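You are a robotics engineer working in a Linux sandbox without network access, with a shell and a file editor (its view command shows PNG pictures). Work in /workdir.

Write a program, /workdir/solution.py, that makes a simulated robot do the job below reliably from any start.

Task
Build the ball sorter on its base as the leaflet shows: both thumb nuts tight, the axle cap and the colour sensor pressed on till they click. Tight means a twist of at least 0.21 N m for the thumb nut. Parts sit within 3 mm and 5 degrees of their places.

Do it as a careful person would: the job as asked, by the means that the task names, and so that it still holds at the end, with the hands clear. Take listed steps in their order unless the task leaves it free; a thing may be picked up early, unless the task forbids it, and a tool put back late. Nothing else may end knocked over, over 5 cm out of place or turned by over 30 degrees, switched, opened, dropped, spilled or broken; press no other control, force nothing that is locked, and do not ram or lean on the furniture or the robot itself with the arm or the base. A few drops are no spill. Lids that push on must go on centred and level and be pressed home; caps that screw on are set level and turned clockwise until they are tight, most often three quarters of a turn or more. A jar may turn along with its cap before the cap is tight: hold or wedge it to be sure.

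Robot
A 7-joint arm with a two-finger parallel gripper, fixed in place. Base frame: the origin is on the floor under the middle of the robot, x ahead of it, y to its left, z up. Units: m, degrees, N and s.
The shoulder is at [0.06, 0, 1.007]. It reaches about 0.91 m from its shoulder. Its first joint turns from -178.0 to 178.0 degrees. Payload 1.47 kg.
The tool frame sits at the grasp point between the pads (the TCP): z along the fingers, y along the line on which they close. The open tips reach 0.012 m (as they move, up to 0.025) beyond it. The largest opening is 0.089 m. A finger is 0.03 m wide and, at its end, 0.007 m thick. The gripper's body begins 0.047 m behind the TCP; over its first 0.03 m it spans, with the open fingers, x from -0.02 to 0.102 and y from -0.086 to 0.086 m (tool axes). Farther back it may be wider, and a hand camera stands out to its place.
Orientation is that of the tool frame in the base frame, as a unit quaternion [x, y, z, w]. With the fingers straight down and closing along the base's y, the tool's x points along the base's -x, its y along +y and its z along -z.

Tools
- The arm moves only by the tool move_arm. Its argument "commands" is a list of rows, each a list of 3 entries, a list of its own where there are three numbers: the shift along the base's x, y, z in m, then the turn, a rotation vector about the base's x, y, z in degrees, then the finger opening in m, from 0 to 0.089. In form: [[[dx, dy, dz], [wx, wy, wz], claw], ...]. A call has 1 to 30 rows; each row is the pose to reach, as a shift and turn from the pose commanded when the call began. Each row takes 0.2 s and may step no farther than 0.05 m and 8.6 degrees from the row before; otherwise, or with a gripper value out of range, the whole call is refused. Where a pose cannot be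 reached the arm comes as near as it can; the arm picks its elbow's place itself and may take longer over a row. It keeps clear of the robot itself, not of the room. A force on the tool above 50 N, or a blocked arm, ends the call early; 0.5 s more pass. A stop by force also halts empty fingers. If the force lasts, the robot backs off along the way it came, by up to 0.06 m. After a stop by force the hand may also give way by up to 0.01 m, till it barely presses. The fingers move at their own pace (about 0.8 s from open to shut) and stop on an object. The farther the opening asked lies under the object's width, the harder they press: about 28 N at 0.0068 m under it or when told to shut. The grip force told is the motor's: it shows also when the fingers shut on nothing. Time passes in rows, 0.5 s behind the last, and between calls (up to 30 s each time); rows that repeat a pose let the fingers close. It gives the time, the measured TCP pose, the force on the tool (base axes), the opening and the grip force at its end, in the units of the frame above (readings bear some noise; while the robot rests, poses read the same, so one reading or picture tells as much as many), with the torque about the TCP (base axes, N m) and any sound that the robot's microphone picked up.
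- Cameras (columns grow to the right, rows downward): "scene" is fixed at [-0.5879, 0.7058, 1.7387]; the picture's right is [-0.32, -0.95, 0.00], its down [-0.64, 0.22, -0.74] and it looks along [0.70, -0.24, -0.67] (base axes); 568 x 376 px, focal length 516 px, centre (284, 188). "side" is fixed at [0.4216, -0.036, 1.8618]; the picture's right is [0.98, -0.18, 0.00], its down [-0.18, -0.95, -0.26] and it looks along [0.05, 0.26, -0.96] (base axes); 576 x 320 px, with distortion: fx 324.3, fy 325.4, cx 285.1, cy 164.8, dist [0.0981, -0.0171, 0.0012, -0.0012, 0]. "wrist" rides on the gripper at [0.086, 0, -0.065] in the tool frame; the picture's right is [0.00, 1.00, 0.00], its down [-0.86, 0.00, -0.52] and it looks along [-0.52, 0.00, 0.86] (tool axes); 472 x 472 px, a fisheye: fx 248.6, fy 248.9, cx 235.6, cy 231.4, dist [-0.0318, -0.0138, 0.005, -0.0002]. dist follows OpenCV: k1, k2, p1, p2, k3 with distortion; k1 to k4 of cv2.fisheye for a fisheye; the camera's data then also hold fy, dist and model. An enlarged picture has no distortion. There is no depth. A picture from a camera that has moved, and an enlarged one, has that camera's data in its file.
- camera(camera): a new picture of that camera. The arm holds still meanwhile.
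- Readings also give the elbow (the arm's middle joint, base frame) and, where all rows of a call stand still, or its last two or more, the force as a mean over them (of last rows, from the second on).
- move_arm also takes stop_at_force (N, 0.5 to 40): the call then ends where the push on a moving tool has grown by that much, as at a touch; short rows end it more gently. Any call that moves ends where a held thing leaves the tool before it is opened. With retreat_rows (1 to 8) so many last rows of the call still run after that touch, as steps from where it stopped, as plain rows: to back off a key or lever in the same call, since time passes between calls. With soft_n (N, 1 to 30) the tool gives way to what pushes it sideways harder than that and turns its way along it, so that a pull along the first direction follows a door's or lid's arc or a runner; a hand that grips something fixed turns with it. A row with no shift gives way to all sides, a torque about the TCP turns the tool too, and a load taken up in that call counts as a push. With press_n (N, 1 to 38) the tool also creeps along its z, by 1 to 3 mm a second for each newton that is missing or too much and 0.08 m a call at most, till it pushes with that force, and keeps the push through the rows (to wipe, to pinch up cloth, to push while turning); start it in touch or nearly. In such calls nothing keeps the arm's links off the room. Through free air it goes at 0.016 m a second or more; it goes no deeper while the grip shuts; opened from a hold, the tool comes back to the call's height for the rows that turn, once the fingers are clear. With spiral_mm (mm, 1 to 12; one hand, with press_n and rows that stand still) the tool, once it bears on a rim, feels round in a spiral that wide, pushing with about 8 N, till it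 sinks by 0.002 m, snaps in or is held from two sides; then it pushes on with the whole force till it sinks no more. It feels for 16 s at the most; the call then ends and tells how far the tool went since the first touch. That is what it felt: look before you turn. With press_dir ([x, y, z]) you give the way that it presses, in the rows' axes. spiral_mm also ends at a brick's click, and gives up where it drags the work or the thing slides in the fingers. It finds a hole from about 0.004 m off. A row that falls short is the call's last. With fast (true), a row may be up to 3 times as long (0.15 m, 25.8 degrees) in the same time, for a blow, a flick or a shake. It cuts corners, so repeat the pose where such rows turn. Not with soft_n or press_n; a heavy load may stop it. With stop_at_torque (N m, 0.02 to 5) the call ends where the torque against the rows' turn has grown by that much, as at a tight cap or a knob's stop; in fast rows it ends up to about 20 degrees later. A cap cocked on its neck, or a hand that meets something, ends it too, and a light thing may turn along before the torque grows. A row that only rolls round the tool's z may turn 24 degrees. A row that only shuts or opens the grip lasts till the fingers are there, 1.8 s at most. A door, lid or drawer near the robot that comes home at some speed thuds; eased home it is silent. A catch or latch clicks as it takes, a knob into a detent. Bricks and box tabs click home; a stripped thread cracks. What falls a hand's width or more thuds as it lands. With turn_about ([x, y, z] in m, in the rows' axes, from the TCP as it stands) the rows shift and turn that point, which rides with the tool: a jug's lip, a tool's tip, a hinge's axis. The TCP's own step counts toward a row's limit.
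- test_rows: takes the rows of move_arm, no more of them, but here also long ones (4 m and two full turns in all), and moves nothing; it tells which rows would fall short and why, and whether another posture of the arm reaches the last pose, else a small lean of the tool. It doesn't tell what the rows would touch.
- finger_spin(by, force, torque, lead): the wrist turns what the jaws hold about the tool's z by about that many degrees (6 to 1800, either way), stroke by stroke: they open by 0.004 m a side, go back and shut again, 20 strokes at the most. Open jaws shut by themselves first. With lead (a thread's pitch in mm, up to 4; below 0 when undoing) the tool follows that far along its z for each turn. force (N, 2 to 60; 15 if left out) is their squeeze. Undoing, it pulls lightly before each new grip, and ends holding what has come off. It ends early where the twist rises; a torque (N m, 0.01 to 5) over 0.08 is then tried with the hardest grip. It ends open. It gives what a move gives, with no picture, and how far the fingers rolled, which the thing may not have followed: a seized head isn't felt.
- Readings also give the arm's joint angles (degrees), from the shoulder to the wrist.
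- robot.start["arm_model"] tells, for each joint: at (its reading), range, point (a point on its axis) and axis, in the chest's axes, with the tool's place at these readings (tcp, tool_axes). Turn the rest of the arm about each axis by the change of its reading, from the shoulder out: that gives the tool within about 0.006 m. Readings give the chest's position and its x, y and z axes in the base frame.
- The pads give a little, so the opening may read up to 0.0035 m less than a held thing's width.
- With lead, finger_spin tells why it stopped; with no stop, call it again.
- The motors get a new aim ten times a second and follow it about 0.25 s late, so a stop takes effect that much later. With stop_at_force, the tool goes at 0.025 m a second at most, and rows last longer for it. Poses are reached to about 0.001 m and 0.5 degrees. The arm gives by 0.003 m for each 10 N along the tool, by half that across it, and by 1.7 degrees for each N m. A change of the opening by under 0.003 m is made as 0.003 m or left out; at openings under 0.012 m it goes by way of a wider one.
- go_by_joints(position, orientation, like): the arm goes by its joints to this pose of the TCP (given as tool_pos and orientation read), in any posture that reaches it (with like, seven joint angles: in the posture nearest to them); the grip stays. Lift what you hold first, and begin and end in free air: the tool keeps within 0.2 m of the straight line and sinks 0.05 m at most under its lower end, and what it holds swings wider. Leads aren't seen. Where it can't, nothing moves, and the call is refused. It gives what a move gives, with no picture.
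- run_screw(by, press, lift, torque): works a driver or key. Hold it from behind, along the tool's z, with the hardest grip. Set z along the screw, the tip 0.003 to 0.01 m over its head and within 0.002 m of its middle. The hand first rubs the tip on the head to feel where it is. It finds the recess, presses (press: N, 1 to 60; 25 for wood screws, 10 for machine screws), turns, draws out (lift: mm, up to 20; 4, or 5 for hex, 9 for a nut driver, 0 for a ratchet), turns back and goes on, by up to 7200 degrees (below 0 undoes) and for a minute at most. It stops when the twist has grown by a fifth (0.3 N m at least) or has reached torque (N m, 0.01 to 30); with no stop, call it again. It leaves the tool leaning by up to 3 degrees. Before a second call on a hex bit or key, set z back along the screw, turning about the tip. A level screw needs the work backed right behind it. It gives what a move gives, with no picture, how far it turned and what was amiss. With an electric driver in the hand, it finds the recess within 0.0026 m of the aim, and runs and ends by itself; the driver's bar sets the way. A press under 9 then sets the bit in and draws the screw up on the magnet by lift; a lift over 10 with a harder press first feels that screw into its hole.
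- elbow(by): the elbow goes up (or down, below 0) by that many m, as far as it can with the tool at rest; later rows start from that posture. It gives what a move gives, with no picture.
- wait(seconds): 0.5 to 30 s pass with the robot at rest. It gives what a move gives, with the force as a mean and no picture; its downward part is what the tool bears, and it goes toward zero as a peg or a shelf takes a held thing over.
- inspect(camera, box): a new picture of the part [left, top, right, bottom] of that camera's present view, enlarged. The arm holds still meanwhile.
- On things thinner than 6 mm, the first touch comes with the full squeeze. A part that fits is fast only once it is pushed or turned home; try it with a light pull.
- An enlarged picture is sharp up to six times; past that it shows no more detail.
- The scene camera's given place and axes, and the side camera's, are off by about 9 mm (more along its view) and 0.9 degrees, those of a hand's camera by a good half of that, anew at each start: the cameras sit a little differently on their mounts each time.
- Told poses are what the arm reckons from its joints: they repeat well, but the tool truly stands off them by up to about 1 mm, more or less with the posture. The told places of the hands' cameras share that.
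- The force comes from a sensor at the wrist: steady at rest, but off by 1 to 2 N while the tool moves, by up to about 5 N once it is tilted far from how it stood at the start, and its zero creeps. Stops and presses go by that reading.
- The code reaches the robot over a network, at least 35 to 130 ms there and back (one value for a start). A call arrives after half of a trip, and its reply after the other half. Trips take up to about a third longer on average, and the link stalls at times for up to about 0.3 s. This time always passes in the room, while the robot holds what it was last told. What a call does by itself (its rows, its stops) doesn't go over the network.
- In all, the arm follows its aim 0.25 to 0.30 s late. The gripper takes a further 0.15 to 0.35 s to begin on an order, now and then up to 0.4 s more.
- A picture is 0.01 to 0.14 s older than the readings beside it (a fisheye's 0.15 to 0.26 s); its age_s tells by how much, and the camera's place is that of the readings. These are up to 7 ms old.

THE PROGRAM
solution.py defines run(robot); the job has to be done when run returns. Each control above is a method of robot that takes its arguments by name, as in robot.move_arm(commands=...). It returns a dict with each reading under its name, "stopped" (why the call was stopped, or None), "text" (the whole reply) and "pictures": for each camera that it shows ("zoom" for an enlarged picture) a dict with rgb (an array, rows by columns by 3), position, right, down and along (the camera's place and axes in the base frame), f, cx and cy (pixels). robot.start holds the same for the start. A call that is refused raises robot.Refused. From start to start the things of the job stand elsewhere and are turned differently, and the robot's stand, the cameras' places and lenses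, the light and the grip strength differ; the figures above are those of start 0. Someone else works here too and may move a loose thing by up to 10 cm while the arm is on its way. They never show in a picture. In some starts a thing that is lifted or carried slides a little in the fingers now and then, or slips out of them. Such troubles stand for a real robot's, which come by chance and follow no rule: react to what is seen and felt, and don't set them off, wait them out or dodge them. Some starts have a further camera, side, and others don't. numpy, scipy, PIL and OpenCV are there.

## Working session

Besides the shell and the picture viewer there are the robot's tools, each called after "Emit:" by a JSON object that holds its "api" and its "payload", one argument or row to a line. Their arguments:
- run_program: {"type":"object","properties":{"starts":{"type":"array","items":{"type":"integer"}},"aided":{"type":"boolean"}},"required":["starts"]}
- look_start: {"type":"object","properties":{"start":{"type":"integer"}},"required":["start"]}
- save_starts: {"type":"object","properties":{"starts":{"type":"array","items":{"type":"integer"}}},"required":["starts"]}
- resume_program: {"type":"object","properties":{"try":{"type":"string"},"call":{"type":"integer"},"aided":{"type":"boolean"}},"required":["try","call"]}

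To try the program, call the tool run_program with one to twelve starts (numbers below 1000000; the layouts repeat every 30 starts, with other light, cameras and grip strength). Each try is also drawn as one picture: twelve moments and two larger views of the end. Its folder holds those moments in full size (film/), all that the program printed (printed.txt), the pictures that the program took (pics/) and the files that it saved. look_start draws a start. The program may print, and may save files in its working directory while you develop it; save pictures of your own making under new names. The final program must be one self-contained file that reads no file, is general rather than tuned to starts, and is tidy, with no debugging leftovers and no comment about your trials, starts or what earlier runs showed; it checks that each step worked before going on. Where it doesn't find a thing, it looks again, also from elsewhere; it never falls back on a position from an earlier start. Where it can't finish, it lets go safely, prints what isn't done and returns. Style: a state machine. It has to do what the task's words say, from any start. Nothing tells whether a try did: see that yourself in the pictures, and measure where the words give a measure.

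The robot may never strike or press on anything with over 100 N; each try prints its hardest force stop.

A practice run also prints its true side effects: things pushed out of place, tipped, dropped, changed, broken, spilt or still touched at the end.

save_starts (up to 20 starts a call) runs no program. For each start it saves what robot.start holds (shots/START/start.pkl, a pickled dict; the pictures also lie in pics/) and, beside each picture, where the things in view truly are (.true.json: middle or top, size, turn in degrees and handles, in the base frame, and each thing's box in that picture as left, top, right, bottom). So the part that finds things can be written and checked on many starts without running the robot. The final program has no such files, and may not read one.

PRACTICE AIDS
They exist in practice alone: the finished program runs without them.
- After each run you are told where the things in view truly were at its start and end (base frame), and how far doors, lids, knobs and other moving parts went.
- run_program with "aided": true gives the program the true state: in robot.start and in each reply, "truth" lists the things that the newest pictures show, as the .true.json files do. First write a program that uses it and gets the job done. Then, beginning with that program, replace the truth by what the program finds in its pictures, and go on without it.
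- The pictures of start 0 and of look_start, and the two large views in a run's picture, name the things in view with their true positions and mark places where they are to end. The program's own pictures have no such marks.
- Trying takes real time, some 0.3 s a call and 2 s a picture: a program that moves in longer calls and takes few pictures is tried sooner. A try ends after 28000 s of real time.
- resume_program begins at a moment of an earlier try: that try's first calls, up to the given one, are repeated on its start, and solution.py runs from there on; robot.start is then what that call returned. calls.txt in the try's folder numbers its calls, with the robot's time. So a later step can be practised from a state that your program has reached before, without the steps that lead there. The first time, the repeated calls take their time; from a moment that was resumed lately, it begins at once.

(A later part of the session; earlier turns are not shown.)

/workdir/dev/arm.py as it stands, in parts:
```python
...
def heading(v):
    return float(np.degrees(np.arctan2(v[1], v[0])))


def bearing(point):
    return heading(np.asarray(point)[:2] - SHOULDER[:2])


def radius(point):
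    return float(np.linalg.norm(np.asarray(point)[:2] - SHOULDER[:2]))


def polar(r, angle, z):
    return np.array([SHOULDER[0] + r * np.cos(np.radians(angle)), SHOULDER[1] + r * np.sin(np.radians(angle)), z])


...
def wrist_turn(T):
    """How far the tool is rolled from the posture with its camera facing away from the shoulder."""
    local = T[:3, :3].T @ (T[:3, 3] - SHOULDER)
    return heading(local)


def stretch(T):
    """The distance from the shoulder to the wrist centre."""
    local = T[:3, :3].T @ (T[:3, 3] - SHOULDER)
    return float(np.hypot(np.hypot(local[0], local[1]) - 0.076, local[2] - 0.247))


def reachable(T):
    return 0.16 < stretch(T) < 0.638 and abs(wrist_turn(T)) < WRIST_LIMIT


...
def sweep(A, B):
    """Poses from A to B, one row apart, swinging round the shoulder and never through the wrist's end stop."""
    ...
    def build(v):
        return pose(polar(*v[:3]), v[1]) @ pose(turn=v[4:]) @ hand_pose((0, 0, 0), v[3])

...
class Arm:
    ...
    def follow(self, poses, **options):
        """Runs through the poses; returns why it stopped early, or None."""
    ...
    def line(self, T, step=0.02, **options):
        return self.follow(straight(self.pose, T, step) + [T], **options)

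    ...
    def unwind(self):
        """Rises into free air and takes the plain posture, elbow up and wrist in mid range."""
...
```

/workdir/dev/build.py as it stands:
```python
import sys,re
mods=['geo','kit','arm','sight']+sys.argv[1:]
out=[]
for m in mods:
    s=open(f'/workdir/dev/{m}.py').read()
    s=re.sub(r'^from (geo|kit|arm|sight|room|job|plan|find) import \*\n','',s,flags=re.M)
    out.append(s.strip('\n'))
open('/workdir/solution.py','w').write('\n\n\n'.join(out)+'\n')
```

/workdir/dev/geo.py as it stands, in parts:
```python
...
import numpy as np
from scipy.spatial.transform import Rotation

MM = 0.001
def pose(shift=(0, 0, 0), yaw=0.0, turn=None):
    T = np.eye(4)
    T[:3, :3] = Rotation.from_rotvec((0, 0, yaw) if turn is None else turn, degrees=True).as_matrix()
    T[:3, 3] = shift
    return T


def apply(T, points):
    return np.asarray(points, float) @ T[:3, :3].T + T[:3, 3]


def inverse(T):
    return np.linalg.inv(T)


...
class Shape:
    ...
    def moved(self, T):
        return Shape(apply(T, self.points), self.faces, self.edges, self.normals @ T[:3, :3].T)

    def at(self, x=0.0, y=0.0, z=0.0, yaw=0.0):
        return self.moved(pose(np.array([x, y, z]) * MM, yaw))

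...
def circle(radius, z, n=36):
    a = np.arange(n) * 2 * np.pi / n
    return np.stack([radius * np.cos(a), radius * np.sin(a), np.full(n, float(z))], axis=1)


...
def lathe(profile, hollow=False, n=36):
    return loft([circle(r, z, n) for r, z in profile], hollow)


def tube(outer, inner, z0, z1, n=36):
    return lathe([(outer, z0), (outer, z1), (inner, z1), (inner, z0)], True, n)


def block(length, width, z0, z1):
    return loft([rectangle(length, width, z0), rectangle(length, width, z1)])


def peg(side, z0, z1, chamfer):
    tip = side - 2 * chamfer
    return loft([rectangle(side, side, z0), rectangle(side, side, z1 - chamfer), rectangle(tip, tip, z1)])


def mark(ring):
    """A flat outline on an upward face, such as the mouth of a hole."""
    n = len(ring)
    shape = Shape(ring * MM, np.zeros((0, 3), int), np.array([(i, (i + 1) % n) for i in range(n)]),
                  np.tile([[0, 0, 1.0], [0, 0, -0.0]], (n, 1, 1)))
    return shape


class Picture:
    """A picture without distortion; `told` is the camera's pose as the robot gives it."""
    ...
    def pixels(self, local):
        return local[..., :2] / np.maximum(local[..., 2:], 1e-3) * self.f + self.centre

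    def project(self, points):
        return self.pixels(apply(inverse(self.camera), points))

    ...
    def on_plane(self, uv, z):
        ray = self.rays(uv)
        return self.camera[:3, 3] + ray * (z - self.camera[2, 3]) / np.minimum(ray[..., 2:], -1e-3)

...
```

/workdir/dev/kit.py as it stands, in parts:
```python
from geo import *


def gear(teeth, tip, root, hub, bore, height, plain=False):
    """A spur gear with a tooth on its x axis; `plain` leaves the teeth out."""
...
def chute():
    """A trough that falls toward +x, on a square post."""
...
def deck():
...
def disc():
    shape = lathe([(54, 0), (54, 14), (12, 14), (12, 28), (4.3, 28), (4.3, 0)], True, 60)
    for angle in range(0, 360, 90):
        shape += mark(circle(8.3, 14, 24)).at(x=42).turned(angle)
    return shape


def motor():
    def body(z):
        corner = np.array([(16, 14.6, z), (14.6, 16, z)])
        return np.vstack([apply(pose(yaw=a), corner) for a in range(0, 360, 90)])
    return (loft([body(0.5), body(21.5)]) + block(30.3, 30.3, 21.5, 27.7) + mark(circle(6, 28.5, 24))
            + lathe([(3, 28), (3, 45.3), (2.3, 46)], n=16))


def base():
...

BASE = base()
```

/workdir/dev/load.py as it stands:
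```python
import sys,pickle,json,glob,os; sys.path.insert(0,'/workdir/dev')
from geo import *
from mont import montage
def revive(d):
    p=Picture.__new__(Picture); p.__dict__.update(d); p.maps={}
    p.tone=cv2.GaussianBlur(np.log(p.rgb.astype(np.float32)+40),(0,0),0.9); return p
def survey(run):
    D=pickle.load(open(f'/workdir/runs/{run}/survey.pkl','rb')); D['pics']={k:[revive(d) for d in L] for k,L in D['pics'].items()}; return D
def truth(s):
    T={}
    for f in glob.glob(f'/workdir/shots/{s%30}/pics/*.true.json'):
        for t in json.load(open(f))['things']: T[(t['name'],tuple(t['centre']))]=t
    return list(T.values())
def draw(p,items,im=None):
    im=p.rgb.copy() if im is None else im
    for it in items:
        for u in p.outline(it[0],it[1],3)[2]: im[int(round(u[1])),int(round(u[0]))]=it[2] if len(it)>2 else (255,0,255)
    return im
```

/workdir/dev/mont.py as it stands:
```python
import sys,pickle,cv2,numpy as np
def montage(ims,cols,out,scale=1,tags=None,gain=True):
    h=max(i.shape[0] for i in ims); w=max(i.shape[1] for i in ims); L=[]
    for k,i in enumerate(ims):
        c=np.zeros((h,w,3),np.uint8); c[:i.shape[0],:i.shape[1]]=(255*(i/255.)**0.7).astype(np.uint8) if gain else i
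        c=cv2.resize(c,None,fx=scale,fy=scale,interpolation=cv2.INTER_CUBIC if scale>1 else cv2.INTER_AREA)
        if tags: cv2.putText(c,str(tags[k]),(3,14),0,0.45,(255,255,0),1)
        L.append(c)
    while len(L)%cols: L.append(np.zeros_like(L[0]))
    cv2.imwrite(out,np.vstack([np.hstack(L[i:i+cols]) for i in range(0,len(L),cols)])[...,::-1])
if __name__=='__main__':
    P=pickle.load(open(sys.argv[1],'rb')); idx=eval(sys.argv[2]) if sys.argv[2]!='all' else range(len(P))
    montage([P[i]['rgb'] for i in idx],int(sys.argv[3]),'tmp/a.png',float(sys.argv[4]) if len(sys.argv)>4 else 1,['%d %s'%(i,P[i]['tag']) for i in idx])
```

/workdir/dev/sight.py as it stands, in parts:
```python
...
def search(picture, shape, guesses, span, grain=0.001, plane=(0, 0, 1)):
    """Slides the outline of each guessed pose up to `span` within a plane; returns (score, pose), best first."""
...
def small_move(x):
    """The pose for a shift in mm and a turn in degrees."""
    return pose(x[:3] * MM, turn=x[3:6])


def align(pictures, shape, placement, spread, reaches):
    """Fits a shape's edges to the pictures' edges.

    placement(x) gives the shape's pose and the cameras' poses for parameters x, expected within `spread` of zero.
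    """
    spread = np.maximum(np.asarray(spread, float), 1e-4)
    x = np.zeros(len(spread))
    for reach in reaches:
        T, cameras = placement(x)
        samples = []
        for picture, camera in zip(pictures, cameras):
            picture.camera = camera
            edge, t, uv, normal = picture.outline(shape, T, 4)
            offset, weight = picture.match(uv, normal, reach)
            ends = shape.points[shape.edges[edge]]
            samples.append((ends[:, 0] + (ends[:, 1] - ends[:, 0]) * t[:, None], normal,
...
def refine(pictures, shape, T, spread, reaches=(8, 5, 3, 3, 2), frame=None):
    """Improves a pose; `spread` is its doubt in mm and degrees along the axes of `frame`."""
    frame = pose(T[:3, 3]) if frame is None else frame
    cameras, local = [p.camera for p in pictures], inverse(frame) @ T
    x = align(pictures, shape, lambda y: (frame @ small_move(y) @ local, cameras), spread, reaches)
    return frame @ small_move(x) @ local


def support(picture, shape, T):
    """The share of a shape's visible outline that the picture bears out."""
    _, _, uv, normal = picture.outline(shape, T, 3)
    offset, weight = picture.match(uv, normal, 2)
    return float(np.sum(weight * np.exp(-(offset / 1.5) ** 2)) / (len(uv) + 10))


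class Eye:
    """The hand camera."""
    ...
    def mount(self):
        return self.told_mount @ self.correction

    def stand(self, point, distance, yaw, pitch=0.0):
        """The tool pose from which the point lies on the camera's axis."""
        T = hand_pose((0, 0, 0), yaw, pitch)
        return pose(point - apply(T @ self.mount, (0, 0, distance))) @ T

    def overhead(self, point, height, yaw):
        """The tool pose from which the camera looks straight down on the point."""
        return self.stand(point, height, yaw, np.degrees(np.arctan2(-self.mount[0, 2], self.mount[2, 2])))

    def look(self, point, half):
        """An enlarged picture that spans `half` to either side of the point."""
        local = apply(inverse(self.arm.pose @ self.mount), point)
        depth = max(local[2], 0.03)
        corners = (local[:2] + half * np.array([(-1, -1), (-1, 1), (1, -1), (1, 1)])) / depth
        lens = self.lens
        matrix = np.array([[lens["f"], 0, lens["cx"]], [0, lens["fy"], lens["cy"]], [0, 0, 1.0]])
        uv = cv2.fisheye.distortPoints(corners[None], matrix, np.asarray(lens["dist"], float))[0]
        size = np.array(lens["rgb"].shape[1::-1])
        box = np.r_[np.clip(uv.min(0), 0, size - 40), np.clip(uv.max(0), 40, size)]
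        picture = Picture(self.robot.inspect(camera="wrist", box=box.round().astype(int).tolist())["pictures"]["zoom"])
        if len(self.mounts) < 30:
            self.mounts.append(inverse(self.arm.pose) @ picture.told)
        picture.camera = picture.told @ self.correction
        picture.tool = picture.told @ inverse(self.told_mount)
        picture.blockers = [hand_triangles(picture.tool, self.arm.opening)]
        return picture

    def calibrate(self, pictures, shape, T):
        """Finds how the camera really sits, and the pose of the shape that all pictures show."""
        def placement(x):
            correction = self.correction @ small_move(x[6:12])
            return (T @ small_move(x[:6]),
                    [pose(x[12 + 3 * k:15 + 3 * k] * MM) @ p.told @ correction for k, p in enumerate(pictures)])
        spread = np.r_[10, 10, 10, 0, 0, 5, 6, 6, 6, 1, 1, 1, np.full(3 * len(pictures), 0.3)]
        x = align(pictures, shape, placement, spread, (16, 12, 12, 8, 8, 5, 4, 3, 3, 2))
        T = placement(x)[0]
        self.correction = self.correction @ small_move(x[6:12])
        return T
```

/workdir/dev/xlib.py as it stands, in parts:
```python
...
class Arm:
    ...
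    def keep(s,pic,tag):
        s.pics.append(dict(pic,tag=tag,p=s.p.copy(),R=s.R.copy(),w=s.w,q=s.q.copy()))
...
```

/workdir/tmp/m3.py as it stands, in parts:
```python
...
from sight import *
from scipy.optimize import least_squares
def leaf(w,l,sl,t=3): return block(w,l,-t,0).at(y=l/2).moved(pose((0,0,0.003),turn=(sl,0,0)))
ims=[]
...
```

View /workdir/tmp/a.png

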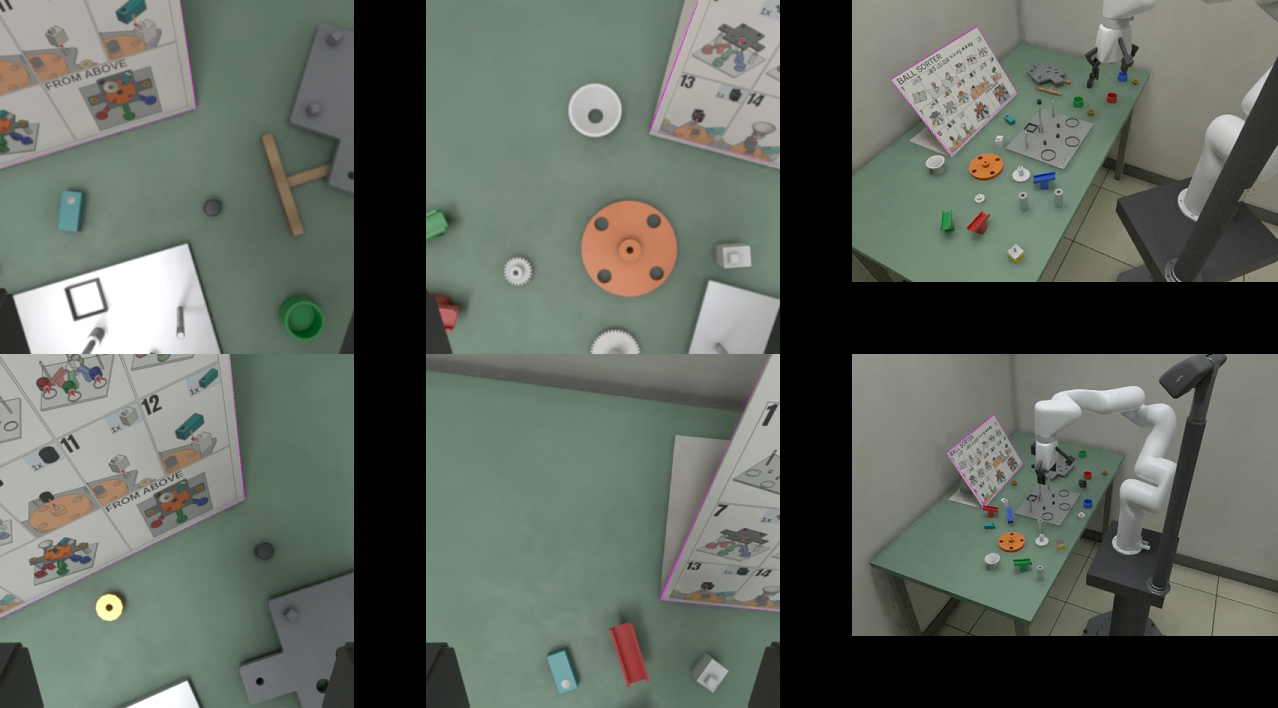

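```bash
cd /workdir
python3 - <<'E'
s=open('/workdir/dev/kit.py').read()
s=s[:s.index('BASE = base()')]+'''def feed_tube():
    return block(29, 22, 0, 30).at(x=3.5) + tube(12, 8.7, 17, 46, 28).at(x=34) + block(5, 10, 18, 28).at(x=20.3)


@dataclass
class Grip:
    """Where the pads may close, in mm: at x, between two heights, along `across` (None: any direction)."""
    width: float
    low: float
    high: float
    across: float = None
    x: float = 0.0
    cost: float = 0.0


@dataclass(eq=False)
class Kind:
    """A sort of part. Its frame sits at the foot of its bore or socket; it looks alike every `period` degrees."""
    name: str
    colour: str
    shape: Shape
    period: float
    grips: list
    rough: Shape = None

    def __post_init__(self):
        self.rough = self.rough or self.shape
        low, high = self.shape.points.min(0), self.shape.points.max(0)
        self.middle, self.size = (low + high) / 2, high - low


ROUND = 0
BASE = base()
LEAFLET = block(420, 297, -3, 0).at(y=148.5).moved(pose((0, 0, 0.002), turn=(60, 0, 0)))
COLOURS = {"red": -50, "green": 0, "blue": 50}

MOTOR = Kind("motor", "yellow", motor(), 90, [Grip(32, 10.5, 27, 0), Grip(32, 10.5, 27, 90)])
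LARGE_GEAR = Kind("large gear", "white", gear(44, 28.5, 26, 8, 4.3, 42, True), ROUND, [Grip(16, 21, 41)])
SMALL_GEAR = Kind("small gear", "white", gear(24, 16.1, 13.5, 7.5, 3.3, 20, True), ROUND, [Grip(15, 11.5, 19)])
CHUTES = {c: Kind(c + " chute", c, chute(), 360, [Grip(24, 22, 48, 90)]) for c in COLOURS}
CUPS = {c: Kind(c + " cup", c, lathe([(22, 0), (22, 28), (19, 28), (19, 3)]), ROUND, [Grip(44, 9, 28)]) for c in COLOURS}
PILLAR = Kind("pillar", "metal", lathe([(12, 0), (12, 62), (5.7, 62), (4.5, 60.8), (4.5, 0)], True, 28), ROUND,
              [Grip(23.5, 38, 62)])
DECK = Kind("deck plate", "grey", deck(), 360,
            [Grip(44, 0, 8, 90, side * x, (x - 82) / 10) for side in (-1, 1) for x in (82, 90, 100)])
NUT = Kind("thumb nut", "yellow", lathe([(8.5, 0), (8.5, 6)], n=20) + tube(15, 4.3, 6, 18, 24), ROUND, [Grip(29.6, 6, 18)])
DISC = Kind("pocket disc", "orange", disc(), 90, [Grip(24, 15.5, 28)])
CAP = Kind("axle cap", "black", lathe([(10, 0), (10, 16.5), (9, 17.5)], n=28), ROUND, [Grip(20, 4, 17)])
BRACKET = Kind("sensor bracket", "white", block(29, 22, 0, 30).at(x=3.5) + peg(10, 30, 40, 1.2).at(x=9), 360,
               [Grip(22, 10, 30, 90, 3.5), Grip(29, 10, 30, 0, 3.5, 0.5)])
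SENSOR = Kind("colour sensor", "teal", block(45, 22, 0, 20).at(x=11.5) + mark(circle(5, 20, 20)).at(x=25), 360,
              [Grip(22, 4, 20, 90, 4), Grip(45, 4, 20, 0, 11.5, 1.0)])
FEED = Kind("feed tube", "black", feed_tube(), 360, [Grip(22, 10, 30, 90, 1), Grip(24, 32, 46, None, 34, 2.0)])
HOPPER = Kind("hopper", "white", lathe([(15.5, 0), (15.5, 16), (28, 42), (24.7, 42), (8.9, 16), (8.9, 0)], True), ROUND,
              [Grip(55, 28, 42)])


@dataclass(eq=False)
class Step:
    """One part to fit: its place (mm, degrees) on the part of an earlier step, or on the base."""
    kind: Kind
    place: np.ndarray
    carrier: Kind = None
    finish: str = None


def seat(x=0.0, y=0.0, z=0.0, yaw=0.0, turn=0.0):
    return pose(yaw=turn) @ pose(np.array([x, y, z]) * MM, yaw)


STEPS = [
    Step(MOTOR, seat(y=41.7)),
    Step(LARGE_GEAR, seat(z=28.7)),
    Step(SMALL_GEAR, seat(z=28.7), MOTOR),
    *[Step(CHUTES[c], seat(y=-68, yaw=-90, turn=angle)) for c, angle in COLOURS.items()],
    *[Step(CUPS[c], seat(y=-125, turn=angle)) for c, angle in COLOURS.items()],
    *[Step(PILLAR, seat(x=x)) for x in (-98, 98)],
    Step(DECK, seat(z=62)),
    *[Step(NUT, seat(x=x, z=70), finish="screw") for x in (-98, 98)],
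    Step(DISC, seat(z=70.5, yaw=35)),
    Step(CAP, seat(z=99), finish="click"),
    Step(BRACKET, seat(y=76, z=8, yaw=-90, turn=-35), DECK),
    Step(SENSOR, seat(x=9, z=30), BRACKET, "click"),
    Step(FEED, seat(y=76, z=8, yaw=-90, turn=35), DECK),
    Step(HOPPER, seat(x=34, z=32), FEED),
]
'''
s=s.replace('from geo import *\n','from dataclasses import dataclass\nfrom geo import *\n')
open('/workdir/dev/kit.py','w').write(s)
s=open('/workdir/dev/sight.py').read()
a=s.index('    def overhead('); b=s.index('    def look(')
s=s[:a]+'''    def vantage(self, point, distance, turn=0.0):
        """A tool pose within easy reach from which the camera looks at the point, as steeply as it can."""
        plumb = np.degrees(np.arctan2(-self.mount[0, 2], self.mount[2, 2]))
        poses = [self.stand(point, distance, bearing(point) + turn, plumb + lean)
                 for lean in sorted(range(-50, 36, 5), key=abs)]
        easy = [T for T in poses if stretch(T) < 0.62 and radius(apply(T, (0, 0, -0.247))) > 0.2]
        return easy[0] if easy else min(poses, key=stretch)

'''+s[b:]
open('/workdir/dev/sight.py','w').write(s)
E
cat > dev/x7.py <<'E'
import pickle,time
def run(robot):
    arm=Arm(robot); eye=Eye(robot,arm); arm.unwind(); keep={}
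    def go(T):
        if not reachable(T): print('unreachable',T[:3,3],stretch(T),wrist_turn(T))
        s=arm.follow(sweep(arm.pose,T)+[T,T])
        if s: print('stopped',s)
    aim=Picture(robot.start['pictures']['scene']); aim=aim.on_plane(aim.centre,0.74); b=bearing(aim)
    X=polar(0.55,b,0.75); go(eye.vantage(X,0.55)); pic=eye.look(X+0.0,0.36); keep['find']=[pic]
    f=search(pic,BASE,[pose(X,y) for y in range(0,360,4)],0.25,0.0028)
    T=refine([pic],BASE,f[0][1],(20,20,5,0,0,5)); print('base',[round(float(x[0]),2) for x in f[:4]],round(support(pic,BASE,T),2))
    mid=apply(T,(0,-0.04,0)); b=bearing(mid); P=[]
    for yaw,pitch,d in ((-130,-20,0.36),(-60,20,0.33),(0,0,0.30),(60,-15,0.33),(130,20,0.36)):
        go(eye.stand(mid,d,b+yaw,pitch)); P.append(eye.look(mid,0.14))
    keep['cal']=P
    T=eye.calibrate(P,BASE,T); print('cal',T[:3,3].round(4),round(heading(T[:,0]),2),(eye.correction[:3,3]*1000).round(2),[round(support(p,BASE,T),2) for p in P])
    S=[]
    for y,xs in ((-0.13,np.linspace(-.46,.46,5)),(0.13,np.linspace(.46,-.46,5))):
        for x in xs:
            X=apply(T,(x,y,-.01)); go(eye.vantage(X,0.44)); S.append(eye.look(X,0.21))
    keep['survey']=S
    pickle.dump(dict(base=T,corr=eye.correction,mount=eye.told_mount,pics={k:[{a:v for a,v in p.__dict__.items() if a not in('tone','maps')} for p in L] for k,L in keep.items()}),open('survey.pkl','wb'))
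E
python3 dev/build.py x7; python3 -c "import solution"
```

```text
(no output)
```

Emit:
{"api": "run_program", "payload": {
  "starts": [26,17,28,10,22,13]
}}

```text
start 26: the program ran to its end; ended at 58 s after 35 calls; force stops 0; side effects: none; picture: runs/014_start26/film.png
truly, at the start (base frame, m): motor middle [0.298, -0.028, 0.763], turned -153.0 degrees; small gear middle [0.377, 0.037, 0.75], turned -30.0 degrees; large gear middle [0.39, 0.199, 0.761], turned 19.0 degrees; chute middle [0.309, -0.142, 0.769], turned -74.0 degrees; catch cup middle [0.372, -0.348, 0.754], turned 15.0 degrees; chute middle [0.443, 0.326, 0.769], turned -75.0 degrees; catch cup middle [0.297, -0.364, 0.754], turned 26.0 degrees; chute middle [0.41, 0.115, 0.769], turned -130.0 degrees; catch cup middle [0.425, -0.448, 0.754], turned 2.0 degrees; pillar middle [0.715, 0.19, 0.771], turned -131.0 degrees; pillar middle [0.455, 0.237, 0.771], turned 112.0 degrees; deck plate middle [0.608, -0.575, 0.762], turned 37.0 degrees; pocket disc middle [0.565, 0.043, 0.754], turned -110.0 degrees; feed tube middle [0.324, -0.51, 0.763], turned -74.0 degrees; hopper middle [0.579, 0.174, 0.761], turned 131.0 degrees; sensor bracket middle [0.682, 0.101, 0.76], turned 1.0 degrees
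truly, at the end (base frame, m): motor middle [0.298, -0.028, 0.763], turned -153.0 degrees; small gear middle [0.377, 0.037, 0.75], turned -30.0 degrees; large gear middle [0.39, 0.199, 0.761], turned 19.0 degrees; chute middle [0.309, -0.142, 0.769], turned -74.0 degrees; catch cup middle [0.372, -0.348, 0.754], turned 15.0 degrees; chute middle [0.443, 0.326, 0.769], turned -75.0 degrees; catch cup middle [0.297, -0.364, 0.754], turned 26.0 degrees; chute middle [0.41, 0.115, 0.769], turned -130.0 degrees; catch cup middle [0.425, -0.448, 0.754], turned 2.0 degrees; pillar middle [0.715, 0.19, 0.771], turned -131.0 degrees; pillar middle [0.455, 0.237, 0.771], turned 112.0 degrees; deck plate middle [0.608, -0.575, 0.762], turned 37.0 degrees; pocket disc middle [0.565, 0.043, 0.754], turned -110.0 degrees; feed tube middle [0.324, -0.51, 0.763], turned -74.0 degrees; hopper middle [0.579, 0.174, 0.761], turned 131.0 degrees; sensor bracket middle [0.682, 0.101, 0.76], turned 1.0 degrees
base [0.7, 0.7, 0.53, 0.5] 0.8
cal [ 0.515  -0.1689  0.7505] -90.13 [1.77 3.16 0.64] [0.73, 0.75, 0.7, 0.71, 0.75]

start 17: the program ran to its end; ended at 57 s after 35 calls; force stops 0; side effects: none; picture: runs/014_start17/film.png
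truly, at the start (base frame, m): motor middle [0.302, 0.283, 0.763], turned 164.0 degrees; small gear middle [0.321, 0.512, 0.75], turned -100.0 degrees; large gear middle [0.162, 0.404, 0.761], turned 75.0 degrees; chute middle [0.242, 0.743, 0.769], turned 38.0 degrees; catch cup middle [0.636, 0.146, 0.754], turned -40.0 degrees; chute middle [0.503, 0.546, 0.769], turned 41.0 degrees; catch cup middle [0.359, 0.171, 0.754], turned 180.0 degrees; chute middle [0.05, 0.551, 0.769], turned 96.0 degrees; catch cup middle [0.663, 0.04, 0.754], turned -164.0 degrees; pillar middle [0.409, 0.477, 0.771], turned -73.0 degrees; pillar middle [0.282, 0.441, 0.771], turned 11.0 degrees; deck plate middle [0.884, 0.179, 0.763], turned 33.0 degrees; pocket disc middle [0.403, 0.6, 0.754], turned 135.0 degrees; feed tube middle [0.695, -0.07, 0.763], turned -154.0 degrees; hopper middle [0.373, 0.771, 0.761], turned 110.0 degrees; sensor bracket middle [0.578, 0.458, 0.76], turned -67.0 degrees
truly, at the end (base frame, m): motor middle [0.302, 0.283, 0.763], turned 164.0 degrees; small gear middle [0.321, 0.512, 0.75], turned -100.0 degrees; large gear middle [0.162, 0.404, 0.761], turned 75.0 degrees; chute middle [0.242, 0.743, 0.769], turned 38.0 degrees; catch cup middle [0.636, 0.146, 0.754], turned -40.0 degrees; chute middle [0.503, 0.546, 0.769], turned 41.0 degrees; catch cup middle [0.359, 0.171, 0.754], turned 180.0 degrees; chute middle [0.05, 0.551, 0.769], turned 96.0 degrees; catch cup middle [0.663, 0.04, 0.754], turned -164.0 degrees; pillar middle [0.409, 0.477, 0.771], turned -73.0 degrees; pillar middle [0.282, 0.441, 0.771], turned 11.0 degrees; deck plate middle [0.884, 0.179, 0.763], turned 33.0 degrees; pocket disc middle [0.403, 0.6, 0.754], turned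 135.0 degrees; feed tube middle [0.695, -0.07, 0.763], turned -154.0 degrees; hopper middle [0.373, 0.771, 0.761], turned 110.0 degrees; sensor bracket middle [0.578, 0.458, 0.76], turned -67.0 degrees
base [0.74, 0.68, 0.58, 0.46] 0.79
cal [0.5172 0.3499 0.753 ] -45.09 [-0.73  1.5   3.58] [0.66, 0.72, 0.65, 0.64, 0.74]

start 28: the program ran to its end; ended at 56 s after 34 calls; force stops 0; side effects: none; picture: runs/014_start28/film.png
truly, at the start (base frame, m): motor middle [0.37, 0.403, 0.763], turned 32.0 degrees; small gear middle [0.217, 0.589, 0.75], turned -36.0 degrees; large gear middle [0.234, 0.448, 0.761], turned -152.0 degrees; chute middle [0.33, 0.478, 0.769], turned -121.0 degrees; catch cup middle [0.664, 0.001, 0.754], turned 133.0 degrees; chute middle [0.305, 0.72, 0.769], turned 110.0 degrees; catch cup middle [0.656, -0.131, 0.754], turned 5.0 degrees; chute middle [0.305, 0.562, 0.769], turned 10.0 degrees; catch cup middle [0.587, 0.028, 0.754], turned 151.0 degrees; pillar middle [0.184, 0.337, 0.771], turned 52.0 degrees; pillar middle [0.227, 0.251, 0.771], turned -133.0 degrees; deck plate middle [0.899, 0.119, 0.764], turned 34.0 degrees; pocket disc middle [0.456, 0.522, 0.754], turned -32.0 degrees; feed tube middle [0.801, -0.05, 0.763], turned 108.0 degrees; hopper middle [0.382, 0.613, 0.761], turned -135.0 degrees; sensor bracket middle [0.658, 0.308, 0.76], turned -172.0 degrees
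truly, at the end (base frame, m): motor middle [0.37, 0.403, 0.763], turned 32.0 degrees; small gear middle [0.217, 0.589, 0.75], turned -36.0 degrees; large gear middle [0.234, 0.448, 0.761], turned -152.0 degrees; chute middle [0.33, 0.478, 0.769], turned -121.0 degrees; catch cup middle [0.664, 0.001, 0.754], turned 133.0 degrees; chute middle [0.305, 0.72, 0.769], turned 110.0 degrees; catch cup middle [0.656, -0.131, 0.754], turned 5.0 degrees; chute middle [0.305, 0.562, 0.769], turned 10.0 degrees; catch cup middle [0.587, 0.028, 0.754], turned 151.0 degrees; pillar middle [0.184, 0.337, 0.771], turned 52.0 degrees; pillar middle [0.227, 0.251, 0.771], turned -133.0 degrees; deck plate middle [0.899, 0.119, 0.764], turned 34.0 degrees; pocket disc middle [0.456, 0.522, 0.754], turned -32.0 degrees; feed tube middle [0.801, -0.05, 0.763], turned 108.0 degrees; hopper middle [0.382, 0.613, 0.761], turned -135.0 degrees; sensor bracket middle [0.658, 0.308, 0.76], turned -172.0 degrees
base [0.72, 0.69, 0.59, 0.44] 0.79
cal [0.5208 0.2767 0.745 ] -45.14 [-2.59  0.69 -2.44] [0.31, 0.71, 0.67, 0.63, 0.31]

start 10: the program ran to its end; ended at 57 s after 34 calls; force stops 0; side effects: none; picture: runs/014_start10/film.png
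truly, at the start (base frame, m): motor middle [0.135, 0.534, 0.763], turned 38.0 degrees; small gear middle [0.052, 0.587, 0.75], turned 93.0 degrees; large gear middle [0.101, 0.64, 0.761], turned -144.0 degrees; chute middle [0.501, 0.534, 0.769], turned -60.0 degrees; catch cup middle [0.475, 0.172, 0.754], turned 101.0 degrees; chute middle [0.248, 0.554, 0.769], turned 71.0 degrees; catch cup middle [0.347, 0.243, 0.754], turned -62.0 degrees; chute middle [0.283, 0.504, 0.769], turned 33.0 degrees; catch cup middle [0.743, 0.161, 0.754], turned 83.0 degrees; pillar middle [0.112, 0.75, 0.771], turned -134.0 degrees; pillar middle [0.314, 0.795, 0.771], turned 46.0 degrees; deck plate middle [0.625, 0.283, 0.764], turned -136.0 degrees; pocket disc middle [0.364, 0.654, 0.754], turned -90.0 degrees; feed tube middle [0.647, -0.006, 0.763], turned 163.0 degrees; hopper middle [0.259, 0.748, 0.761], turned 70.0 degrees; sensor bracket middle [0.592, 0.47, 0.76], turned 119.0 degrees
truly, at the end (base frame, m): motor middle [0.135, 0.534, 0.763], turned 38.0 degrees; small gear middle [0.052, 0.587, 0.75], turned 93.0 degrees; large gear middle [0.101, 0.64, 0.761], turned -144.0 degrees; chute middle [0.501, 0.534, 0.769], turned -60.0 degrees; catch cup middle [0.475, 0.172, 0.754], turned 101.0 degrees; chute middle [0.248, 0.554, 0.769], turned 71.0 degrees; catch cup middle [0.347, 0.243, 0.754], turned -62.0 degrees; chute middle [0.283, 0.504, 0.769], turned 33.0 degrees; catch cup middle [0.743, 0.161, 0.754], turned 83.0 degrees; pillar middle [0.112, 0.75, 0.771], turned -134.0 degrees; pillar middle [0.314, 0.795, 0.771], turned 46.0 degrees; deck plate middle [0.625, 0.283, 0.764], turned -136.0 degrees; pocket disc middle [0.364, 0.654, 0.754],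 turned -90.0 degrees; feed tube middle [0.647, -0.006, 0.763], turned 163.0 degrees; hopper middle [0.259, 0.748, 0.761], turned 70.0 degrees; sensor bracket middle [0.592, 0.47, 0.76], turned 119.0 degrees
base [0.74, 0.69, 0.58, 0.46] 0.78
cal [0.4501 0.4212 0.7491] -44.94 [-1.76  2.18 -6.25] [0.34, 0.7, 0.64, 0.67, 0.71]

start 22: the program ran to its end; ended at 59 s after 34 calls; force stops 0; side effects: none; picture: runs/014_start22/film.png
truly, at the start (base frame, m): motor middle [0.177, 0.377, 0.763], turned 95.0 degrees; small gear middle [0.085, 0.566, 0.75], turned 173.0 degrees; large gear middle [0.175, 0.467, 0.761], turned -46.0 degrees; chute middle [0.228, 0.567, 0.769], turned -167.0 degrees; catch cup middle [0.753, -0.129, 0.754], turned -70.0 degrees; chute middle [0.174, 0.638, 0.769], turned -66.0 degrees; catch cup middle [0.634, -0.042, 0.754], turned -73.0 degrees; chute middle [0.313, 0.438, 0.769], turned 120.0 degrees; catch cup middle [0.545, -0.024, 0.754], turned -55.0 degrees; pillar middle [0.155, 0.542, 0.771], turned 73.0 degrees; pillar middle [0.285, 0.7, 0.771], turned 174.0 degrees; deck plate middle [0.844, 0.137, 0.763], turned 36.0 degrees; pocket disc middle [0.387, 0.532, 0.754], turned -51.0 degrees; feed tube middle [0.606, 0.046, 0.763], turned -97.0 degrees; hopper middle [0.4, 0.695, 0.761], turned -170.0 degrees; sensor bracket middle [0.704, 0.267, 0.76], turned -162.0 degrees
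truly, at the end (base frame, m): motor middle [0.177, 0.377, 0.763], turned 95.0 degrees; small gear middle [0.085, 0.566, 0.75], turned 173.0 degrees; large gear middle [0.175, 0.467, 0.761], turned -46.0 degrees; chute middle [0.228, 0.567, 0.769], turned -167.0 degrees; catch cup middle [0.753, -0.129, 0.754], turned -70.0 degrees; chute middle [0.174, 0.638, 0.769], turned -66.0 degrees; catch cup middle [0.634, -0.042, 0.754], turned -73.0 degrees; chute middle [0.313, 0.438, 0.769], turned 120.0 degrees; catch cup middle [0.545, -0.024, 0.754], turned -55.0 degrees; pillar middle [0.155, 0.542, 0.771], turned 73.0 degrees; pillar middle [0.285, 0.7, 0.771], turned 174.0 degrees; deck plate middle [0.844, 0.137, 0.763], turned 36.0 degrees; pocket disc middle [0.387, 0.532, 0.754], turned -51.0 degrees; feed tube middle [0.606, 0.046, 0.763], turned -97.0 degrees; hopper middle [0.4, 0.695, 0.761], turned -170.0 degrees; sensor bracket middle [0.704, 0.267, 0.76], turned -162.0 degrees
base [0.71, 0.66, 0.55, 0.43] 0.72
cal [0.4858 0.3149 0.7509] -44.8 [-3.07 -3.75 -9.31] [0.6, 0.67, 0.61, 0.58, 0.7]

start 13: the program ran to its end; ended at 62 s after 35 calls; force stops 0; side effects: none; picture: runs/014_start13/film.png
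truly, at the start (base frame, m): motor middle [0.347, 0.101, 0.763], turned 90.0 degrees; small gear middle [0.414, 0.359, 0.75], turned -18.0 degrees; large gear middle [0.325, 0.173, 0.761], turned 150.0 degrees; chute middle [0.379, 0.46, 0.769], turned 99.0 degrees; catch cup middle [0.415, -0.512, 0.754], turned 97.0 degrees; chute middle [0.463, 0.254, 0.769], turned 96.0 degrees; catch cup middle [0.473, -0.258, 0.754], turned 7.0 degrees; chute middle [0.546, 0.265, 0.769], turned 71.0 degrees; catch cup middle [0.386, -0.387, 0.754], turned -111.0 degrees; pillar middle [0.414, 0.151, 0.771], turned 84.0 degrees; pillar middle [0.333, 0.362, 0.771], turned -25.0 degrees; deck plate middle [0.597, -0.411, 0.765], turned 3.0 degrees; pocket disc middle [0.586, 0.15, 0.754], turned -85.0 degrees; feed tube middle [0.397, -0.271, 0.763], turned -157.0 degrees; hopper middle [0.675, -0.021, 0.761], turned -111.0 degrees; sensor bracket middle [0.629, -0.209, 0.76], turned -173.0 degrees
truly, at the end (base frame, m): motor middle [0.347, 0.101, 0.763], turned 90.0 degrees; small gear middle [0.414, 0.359, 0.75], turned -18.0 degrees; large gear middle [0.325, 0.173, 0.761], turned 150.0 degrees; chute middle [0.379, 0.46, 0.769], turned 99.0 degrees; catch cup middle [0.415, -0.512, 0.754], turned 97.0 degrees; chute middle [0.463, 0.254, 0.769], turned 96.0 degrees; catch cup middle [0.473, -0.258, 0.754], turned 7.0 degrees; chute middle [0.546, 0.265, 0.769], turned 71.0 degrees; catch cup middle [0.386, -0.387, 0.754], turned -111.0 degrees; pillar middle [0.414, 0.151, 0.771], turned 84.0 degrees; pillar middle [0.333, 0.362, 0.771], turned -25.0 degrees; deck plate middle [0.597, -0.411, 0.765], turned 3.0 degrees; pocket disc middle [0.586, 0.15, 0.754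], turned -85.0 degrees; feed tube middle [0.397, -0.271, 0.763], turned -157.0 degrees; hopper middle [0.675, -0.021, 0.761], turned -111.0 degrees; sensor bracket middle [0.629, -0.209, 0.76], turned -173.0 degrees
base [0.72, 0.72, 0.54, 0.52] 0.8
cal [ 0.5146 -0.0703  0.7516] -90.09 [-1.58 -0.02  3.22] [0.73, 0.75, 0.7, 0.7, 0.72]
```

```bash
ls /workdir/runs
```

```text
002_start1
004_start1
005_start1
006_start1
007_start1
008_start1
009_start1
010_start1
011_start1
012_start1
013_start18
013_start7
014_start10
014_start13
014_start17
014_start22
014_start26
014_start28
```

```bash
cd /workdir; python3 - <<'E'
s=open('/workdir/dev/sight.py').read()
a=s.index('    def calibrate(')
s=s[:a]+'''    def calibrate(self, pictures, shape, T, height_doubt):
        """Finds how the camera really sits, and the pose of the shape that all pictures show."""
        def placement(x):
            correction = self.correction @ small_move(x[6:12])
            return (T @ small_move(x[:6]),
                    [pose(x[12 + 3 * k:15 + 3 * k] * MM) @ p.told @ correction for k, p in enumerate(pictures)])

        def misses(scaled):
            body, cameras = placement(scaled * spread)
            return np.concatenate([scaled] + [(p.pixels(apply(inverse(camera) @ body, marks)) - uv).ravel()
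                                              for p, camera, uv in zip(pictures, cameras, seen)])

        marks, seen = shape.points[:8], []
        for p in pictures:
            p.camera = p.told @ self.correction
            alone = refine([p], shape, search(p, shape, [T], 0.035, 0.0015)[0][1], (5, 5, 10, 1, 1, 2))
            seen.append(p.project(apply(alone, marks)))
        spread = np.r_[10, 10, height_doubt, 0, 0, 5, 6, 6, 6, 1, 1, 1, np.full(3 * len(pictures), 0.3)]
        first = least_squares(misses, np.zeros(len(spread)), loss="soft_l1").x * spread
        x = align(pictures, shape, placement, spread, (4, 3, 3, 2), first)
        T = placement(x)[0]
        self.correction = self.correction @ small_move(x[6:12])
        return T
'''
s=s.replace('def align(pictures, shape, placement, spread, reaches):','def align(pictures, shape, placement, spread, reaches, first=None):').replace('    x = np.zeros(len(spread))\n    for reach','    x = np.zeros(len(spread)) if first is None else first\n    for reach')
open('/workdir/dev/sight.py','w').write(s)
s=open('/workdir/dev/geo.py').read()
s=s.replace('from scipy.spatial','from scipy.optimize import least_squares\nfrom scipy.spatial')
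open('/workdir/dev/geo.py','w').write(s)
E
cat > tmp/c1.py <<'E'
import sys,time; sys.path.insert(0,'dev')
from load import *
from sight import *
from kit import *
for run in sorted(glob.glob('runs/01[34]_*')):
    run=run[5:]; D=survey(run); P=D['pics']['cal']
    for doubt in (10,0):
        e=Eye.__new__(Eye); e.correction=np.eye(4); t=time.time()
        T0=D['base'].copy(); T0[:3,3]+=(.005,-.006,0); T0[2,3]=.75
        T=e.calibrate(P,BASE,T0,doubt)
        sl=[(p.camera[:3,3]-(p.told@e.correction)[:3,3])*1000 for p in P]
        print(run,T[:3,3].round(4),round(heading(T[:,0]),2),(e.correction[:3,3]*1000).round(1),Rotation.from_matrix(e.correction[:3,:3]).as_rotvec(degrees=True).round(2),[round(support(p,BASE,T),2) for p in P],np.std(sl,0).round(2),'%.1f'%(time.time()-t))
    R=pickle.load(open(f'runs/{run}/survey.pkl','rb')); R['base']=T; R['corr']=e.correction
    for L in R['pics'].values():
        for d in L: d['camera']=d['told']@e.correction
    pickle.dump(R,open(f'runs/{run}/survey.pkl','wb'))
E
python3 tmp/c1.py
```

```text
013_start18 [ 0.514  -0.1206  0.7514] -90.09 [-2.3 -1.7 -4.7] [-0.01  0.23  0.08] [0.67, 0.73, 0.68, 0.65, 0.75] [0.16 0.24 0.19] 5.6
013_start18 [ 0.514  -0.1206  0.75  ] -90.1 [-2.3 -2.4 -3.4] [-0.02  0.23  0.08] [0.67, 0.73, 0.68, 0.65, 0.75] [0.27 0.35 0.23] 5.6
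013_start7 [0.5195 0.3493 0.7518] -45.04 [-1.6  0.7  6.7] [-0.02 -0.19 -0.02] [0.63, 0.69, 0.63, 0.58, 0.71] [0.1  0.07 0.22] 5.3
013_start7 [0.5195 0.3492 0.75  ] -45.06 [-1.5 -0.4  8.3] [-0.05 -0.2   0.  ] [0.62, 0.69, 0.63, 0.58, 0.72] [0.33 0.27 0.22] 5.9
014_start10 [0.45   0.4215 0.7504] -44.93 [-2.1  2.5 -7.4] [ 0.14 -0.69 -0.25] [0.65, 0.69, 0.64, 0.67, 0.72] [0.16 0.06 0.17] 5.4
014_start10 [0.45   0.4215 0.75  ] -44.93 [-2.1  2.3 -7.1] [ 0.13 -0.68 -0.25] [0.65, 0.69, 0.64, 0.67, 0.72] [0.18 0.1  0.18] 5.0
014_start13 [ 0.5146 -0.0703  0.7516] -90.09 [-1.6 -0.   3.2] [-0.48  0.15 -0.05] [0.73, 0.75, 0.7, 0.7, 0.72] [0.26 0.31 0.28] 5.1
014_start13 [ 0.5146 -0.0703  0.75  ] -90.11 [-1.5 -0.8  4.5] [-0.49  0.14 -0.04] [0.73, 0.75, 0.7, 0.7, 0.71] [0.32 0.45 0.33] 5.0
014_start17 [0.5172 0.3499 0.753 ] -45.08 [-0.7  1.5  3.6] [ 0.03 -0.1   0.11] [0.66, 0.72, 0.65, 0.64, 0.74] [0.21 0.14 0.39] 5.3
014_start17 [0.5173 0.3499 0.75  ] -45.1 [-0.7 -0.1  6.1] [-0.   -0.11  0.13] [0.65, 0.72, 0.65, 0.64, 0.73] [0.6  0.44 0.41] 5.1
014_start22 [0.4858 0.3149 0.7509] -44.8 [-3.1 -3.7 -9.3] [-0.45 -0.56  0.01] [0.6, 0.67, 0.61, 0.58, 0.7] [0.15 0.07 0.15] 5.1
014_start22 [0.4858 0.3149 0.75  ] -44.78 [-3.1 -4.3 -8.5] [-0.48 -0.55 -0.  ] [0.6, 0.67, 0.61, 0.57, 0.71] [0.2  0.17 0.18] 5.0
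014_start26 [ 0.515  -0.1689  0.7505] -90.13 [1.8 3.2 0.6] [-0.37 -0.47  0.39] [0.73, 0.75, 0.7, 0.71, 0.75] [0.06 0.08 0.17] 5.0
014_start26 [ 0.515  -0.1689  0.75  ] -90.12 [1.8 2.9 1. ] [-0.37 -0.47  0.39] [0.74, 0.75, 0.7, 0.71, 0.75] [0.08 0.14 0.16] 4.9
014_start28 [0.5193 0.2783 0.7505] -45.12 [-4.5  4.  -7.2] [-0.45 -0.59  0.01] [0.67, 0.71, 0.66, 0.64, 0.74] [0.03 0.05 0.25] 4.9
014_start28 [0.5193 0.2783 0.75  ] -45.11 [-4.5  3.6 -6.8] [-0.47 -0.59  0.01] [0.67, 0.71, 0.66, 0.64, 0.74] [0.09 0.12 0.25] 4.8
```

```bash
cd /workdir; cat > tmp/f1.py <<'E'
import sys,time; sys.path.insert(0,'dev')
from load import *
from sight import *
from kit import *
def tint(rgb):
    t=np.log(rgb+8.0); return np.stack([t[...,0]-t[...,2], t[...,1]-(t[...,0]+t[...,2])/2, t.mean(-1)],-1)
for run in sorted(glob.glob('runs/01[34]_*')):
    D=survey(run[5:]); out=[]
    for p in D['pics']['survey'][-10:]:
        c=tint(cv2.GaussianBlur(p.rgb.astype('f4'),(0,0),1.2)); v,u=np.mgrid[:472,:472]
        W=apply(inverse(D['base']),p.on_plane(np.stack([u,v],-1),.74)); m=(abs(W[...,0])<.58)&(W[...,1]>-.24)&(W[...,1]<.2)&((abs(W[...,0])>.14)|(W[...,1]>.09))
        out.append(np.median(c[m],0))
    out=np.array(out); print(run,out.min(0).round(2),np.median(out,0).round(2),out.max(0).round(2))
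D=survey('014_start17'); ims=[]
for p in D['pics']['survey'][2:10:2]:
    c=tint(cv2.GaussianBlur(p.rgb.astype('f4'),(0,0),1.2))
    ims+=[p.rgb,np.repeat(np.clip(128+c[...,0:1]*400,0,255),3,2).astype('u1'),np.repeat(np.clip(128+(c[...,1:2]-.15)*500,0,255),3,2).astype('u1')]
montage(ims,6,'tmp/a.png',0.55,gain=False)
E
python3 tmp/f1.py
```

```text
runs/013_start18 [-0.07  0.18  4.26] [-0.06  0.2   4.45] [-0.05  0.21  4.53]
runs/013_start7 [-0.04  0.17  4.37] [-0.03  0.18  4.54] [-0.03  0.2   4.65]
runs/014_start10 [-0.11  0.17  4.28] [-0.09  0.18  4.37] [-0.08  0.19  4.65]
runs/014_start13 [-0.04  0.19  4.31] [-0.03  0.19  4.51] [-0.02  0.2   4.83]
runs/014_start17 [-0.07  0.19  4.37] [-0.05  0.19  4.47] [-0.03  0.2   4.78]
runs/014_start22 [-0.01  0.18  4.25] [0.   0.19 4.46] [0.01 0.2  4.61]
runs/014_start26 [-0.05  0.21  4.44] [-0.03  0.22  4.6 ] [-0.02  0.23  4.88]
runs/014_start28 [0.11 0.17 4.19] [0.11 0.18 4.33] [0.12 0.2  4.63]
```

View /workdir/tmp/a.png

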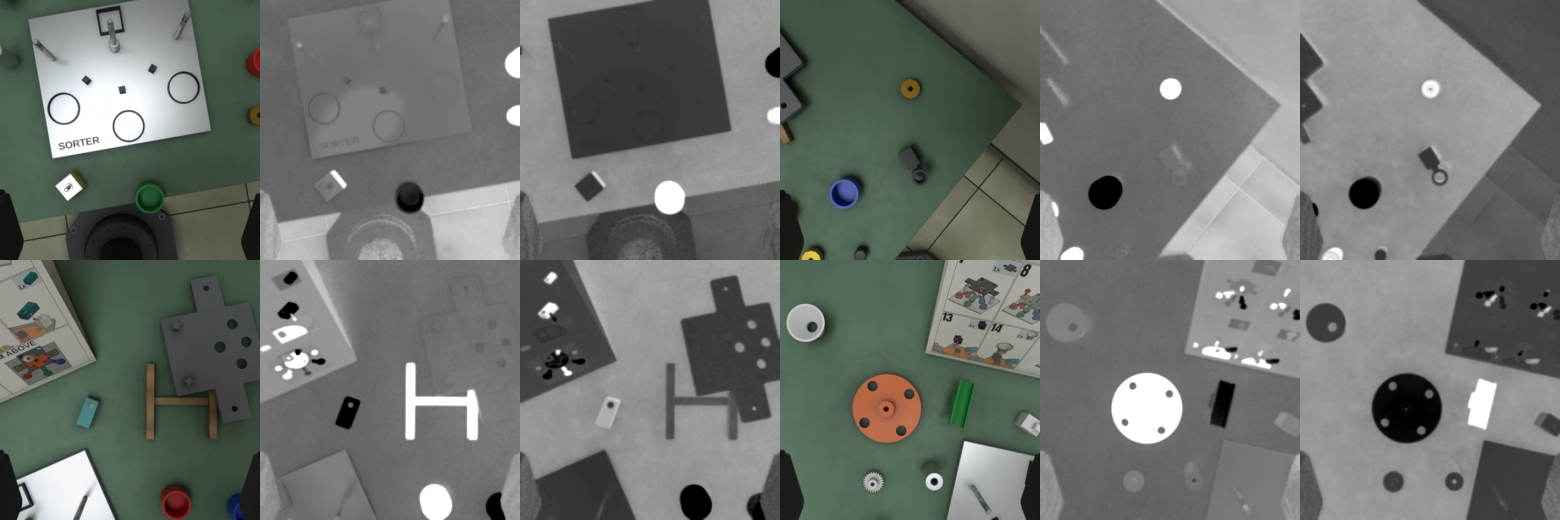

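```bash
cd /workdir; cat > tmp/f2.py <<'E'
import sys,time; sys.path.insert(0,'dev')
from load import *
from sight import *
from kit import *
def tint(rgb):
    t=np.log(rgb+8.0); return np.stack([t[...,0]-t[...,2], t[...,1]-(t[...,0]+t[...,2])/2, t.mean(-1)],-1)
im=np.full((600,900,3),255,np.uint8)
for run in sorted(glob.glob('runs/01[34]_*')):
    D=survey(run[5:]); N=[];Tb=[]
    for p in D['pics']['cal']:
        g=np.mgrid[-.2:.2:.004,-.2:.12:.004].reshape(2,-1).T; on=(abs(g[:,0])<.12)&(abs(g[:,1]+.042)<.105); off=(abs(g[:,0])>.14)|(abs(g[:,1]+.042)>.125)
        uv=p.project(apply(D['base'],np.c_[g,np.where(on,0,-.01)])).round().astype(int); ok=((uv>=0)&(uv<p.size)).all(1)
        c=p.rgb[uv[:,1].clip(0,p.size[1]-1),uv[:,0].clip(0,p.size[0]-1)].astype(float)
        N.append(tint(c[ok&on&(c.max(1)<235)])); Tb.append(tint(c[ok&off]))
    n=np.median(np.vstack(N),0); print(run,n.round(2),(np.median(np.vstack(Tb),0)-n).round(2))
    for p in D['pics']['survey'][-10:]:
        b=cv2.GaussianBlur(p.rgb.astype('f4'),(0,0),1.2); c=tint(b)-n; v,u=np.mgrid[:p.size[1],:p.size[0]]
        W=apply(inverse(D['base']),p.on_plane(np.stack([u,v],-1),.74)); m=(abs(W[...,0])<.58)&(W[...,1]>-.24)&(W[...,1]<.2)
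        gr=np.abs(cv2.Sobel(c,-1,1,0))[...,:2].sum(-1)+np.abs(cv2.Sobel(c,-1,0,1))[...,:2].sum(-1); m&=gr<.25
        x=(450+c[m][:,0]*220).astype(int).clip(0,899); y=(350-c[m][:,1]*220).astype(int).clip(0,599); im[y,x]=np.clip(b[m]*1.1,0,240)
for r in (.1,.25,.5,1): cv2.circle(im,(450,350),int(r*220),(0,0,0))
for a in range(0,360,30): cv2.line(im,(450,350),(int(450+440*np.cos(np.radians(a))),int(350-440*np.sin(np.radians(a)))),(200,200,200))
cv2.imwrite('tmp/a.png',im[...,::-1])
E
python3 tmp/f2.py
```

```text
runs/013_start18 [-0.03  0.02  4.79] [-0.03  0.18 -0.43]
runs/013_start7 [0.   0.01 4.81] [-0.03  0.18 -0.4 ]
runs/014_start10 [-0.05  0.01  4.81] [-0.04  0.18 -0.56]
runs/014_start13 [0.   0.03 4.9 ] [-0.04  0.18 -0.47]
runs/014_start17 [-0.02  0.02  4.84] [-0.03  0.18 -0.41]
runs/014_start22 [0.04 0.02 4.83] [-0.04  0.18 -0.37]
runs/014_start26 [0.   0.05 5.01] [-0.03  0.18 -0.5 ]
runs/014_start28 [0.13 0.01 4.76] [-0.02  0.18 -0.42]
```

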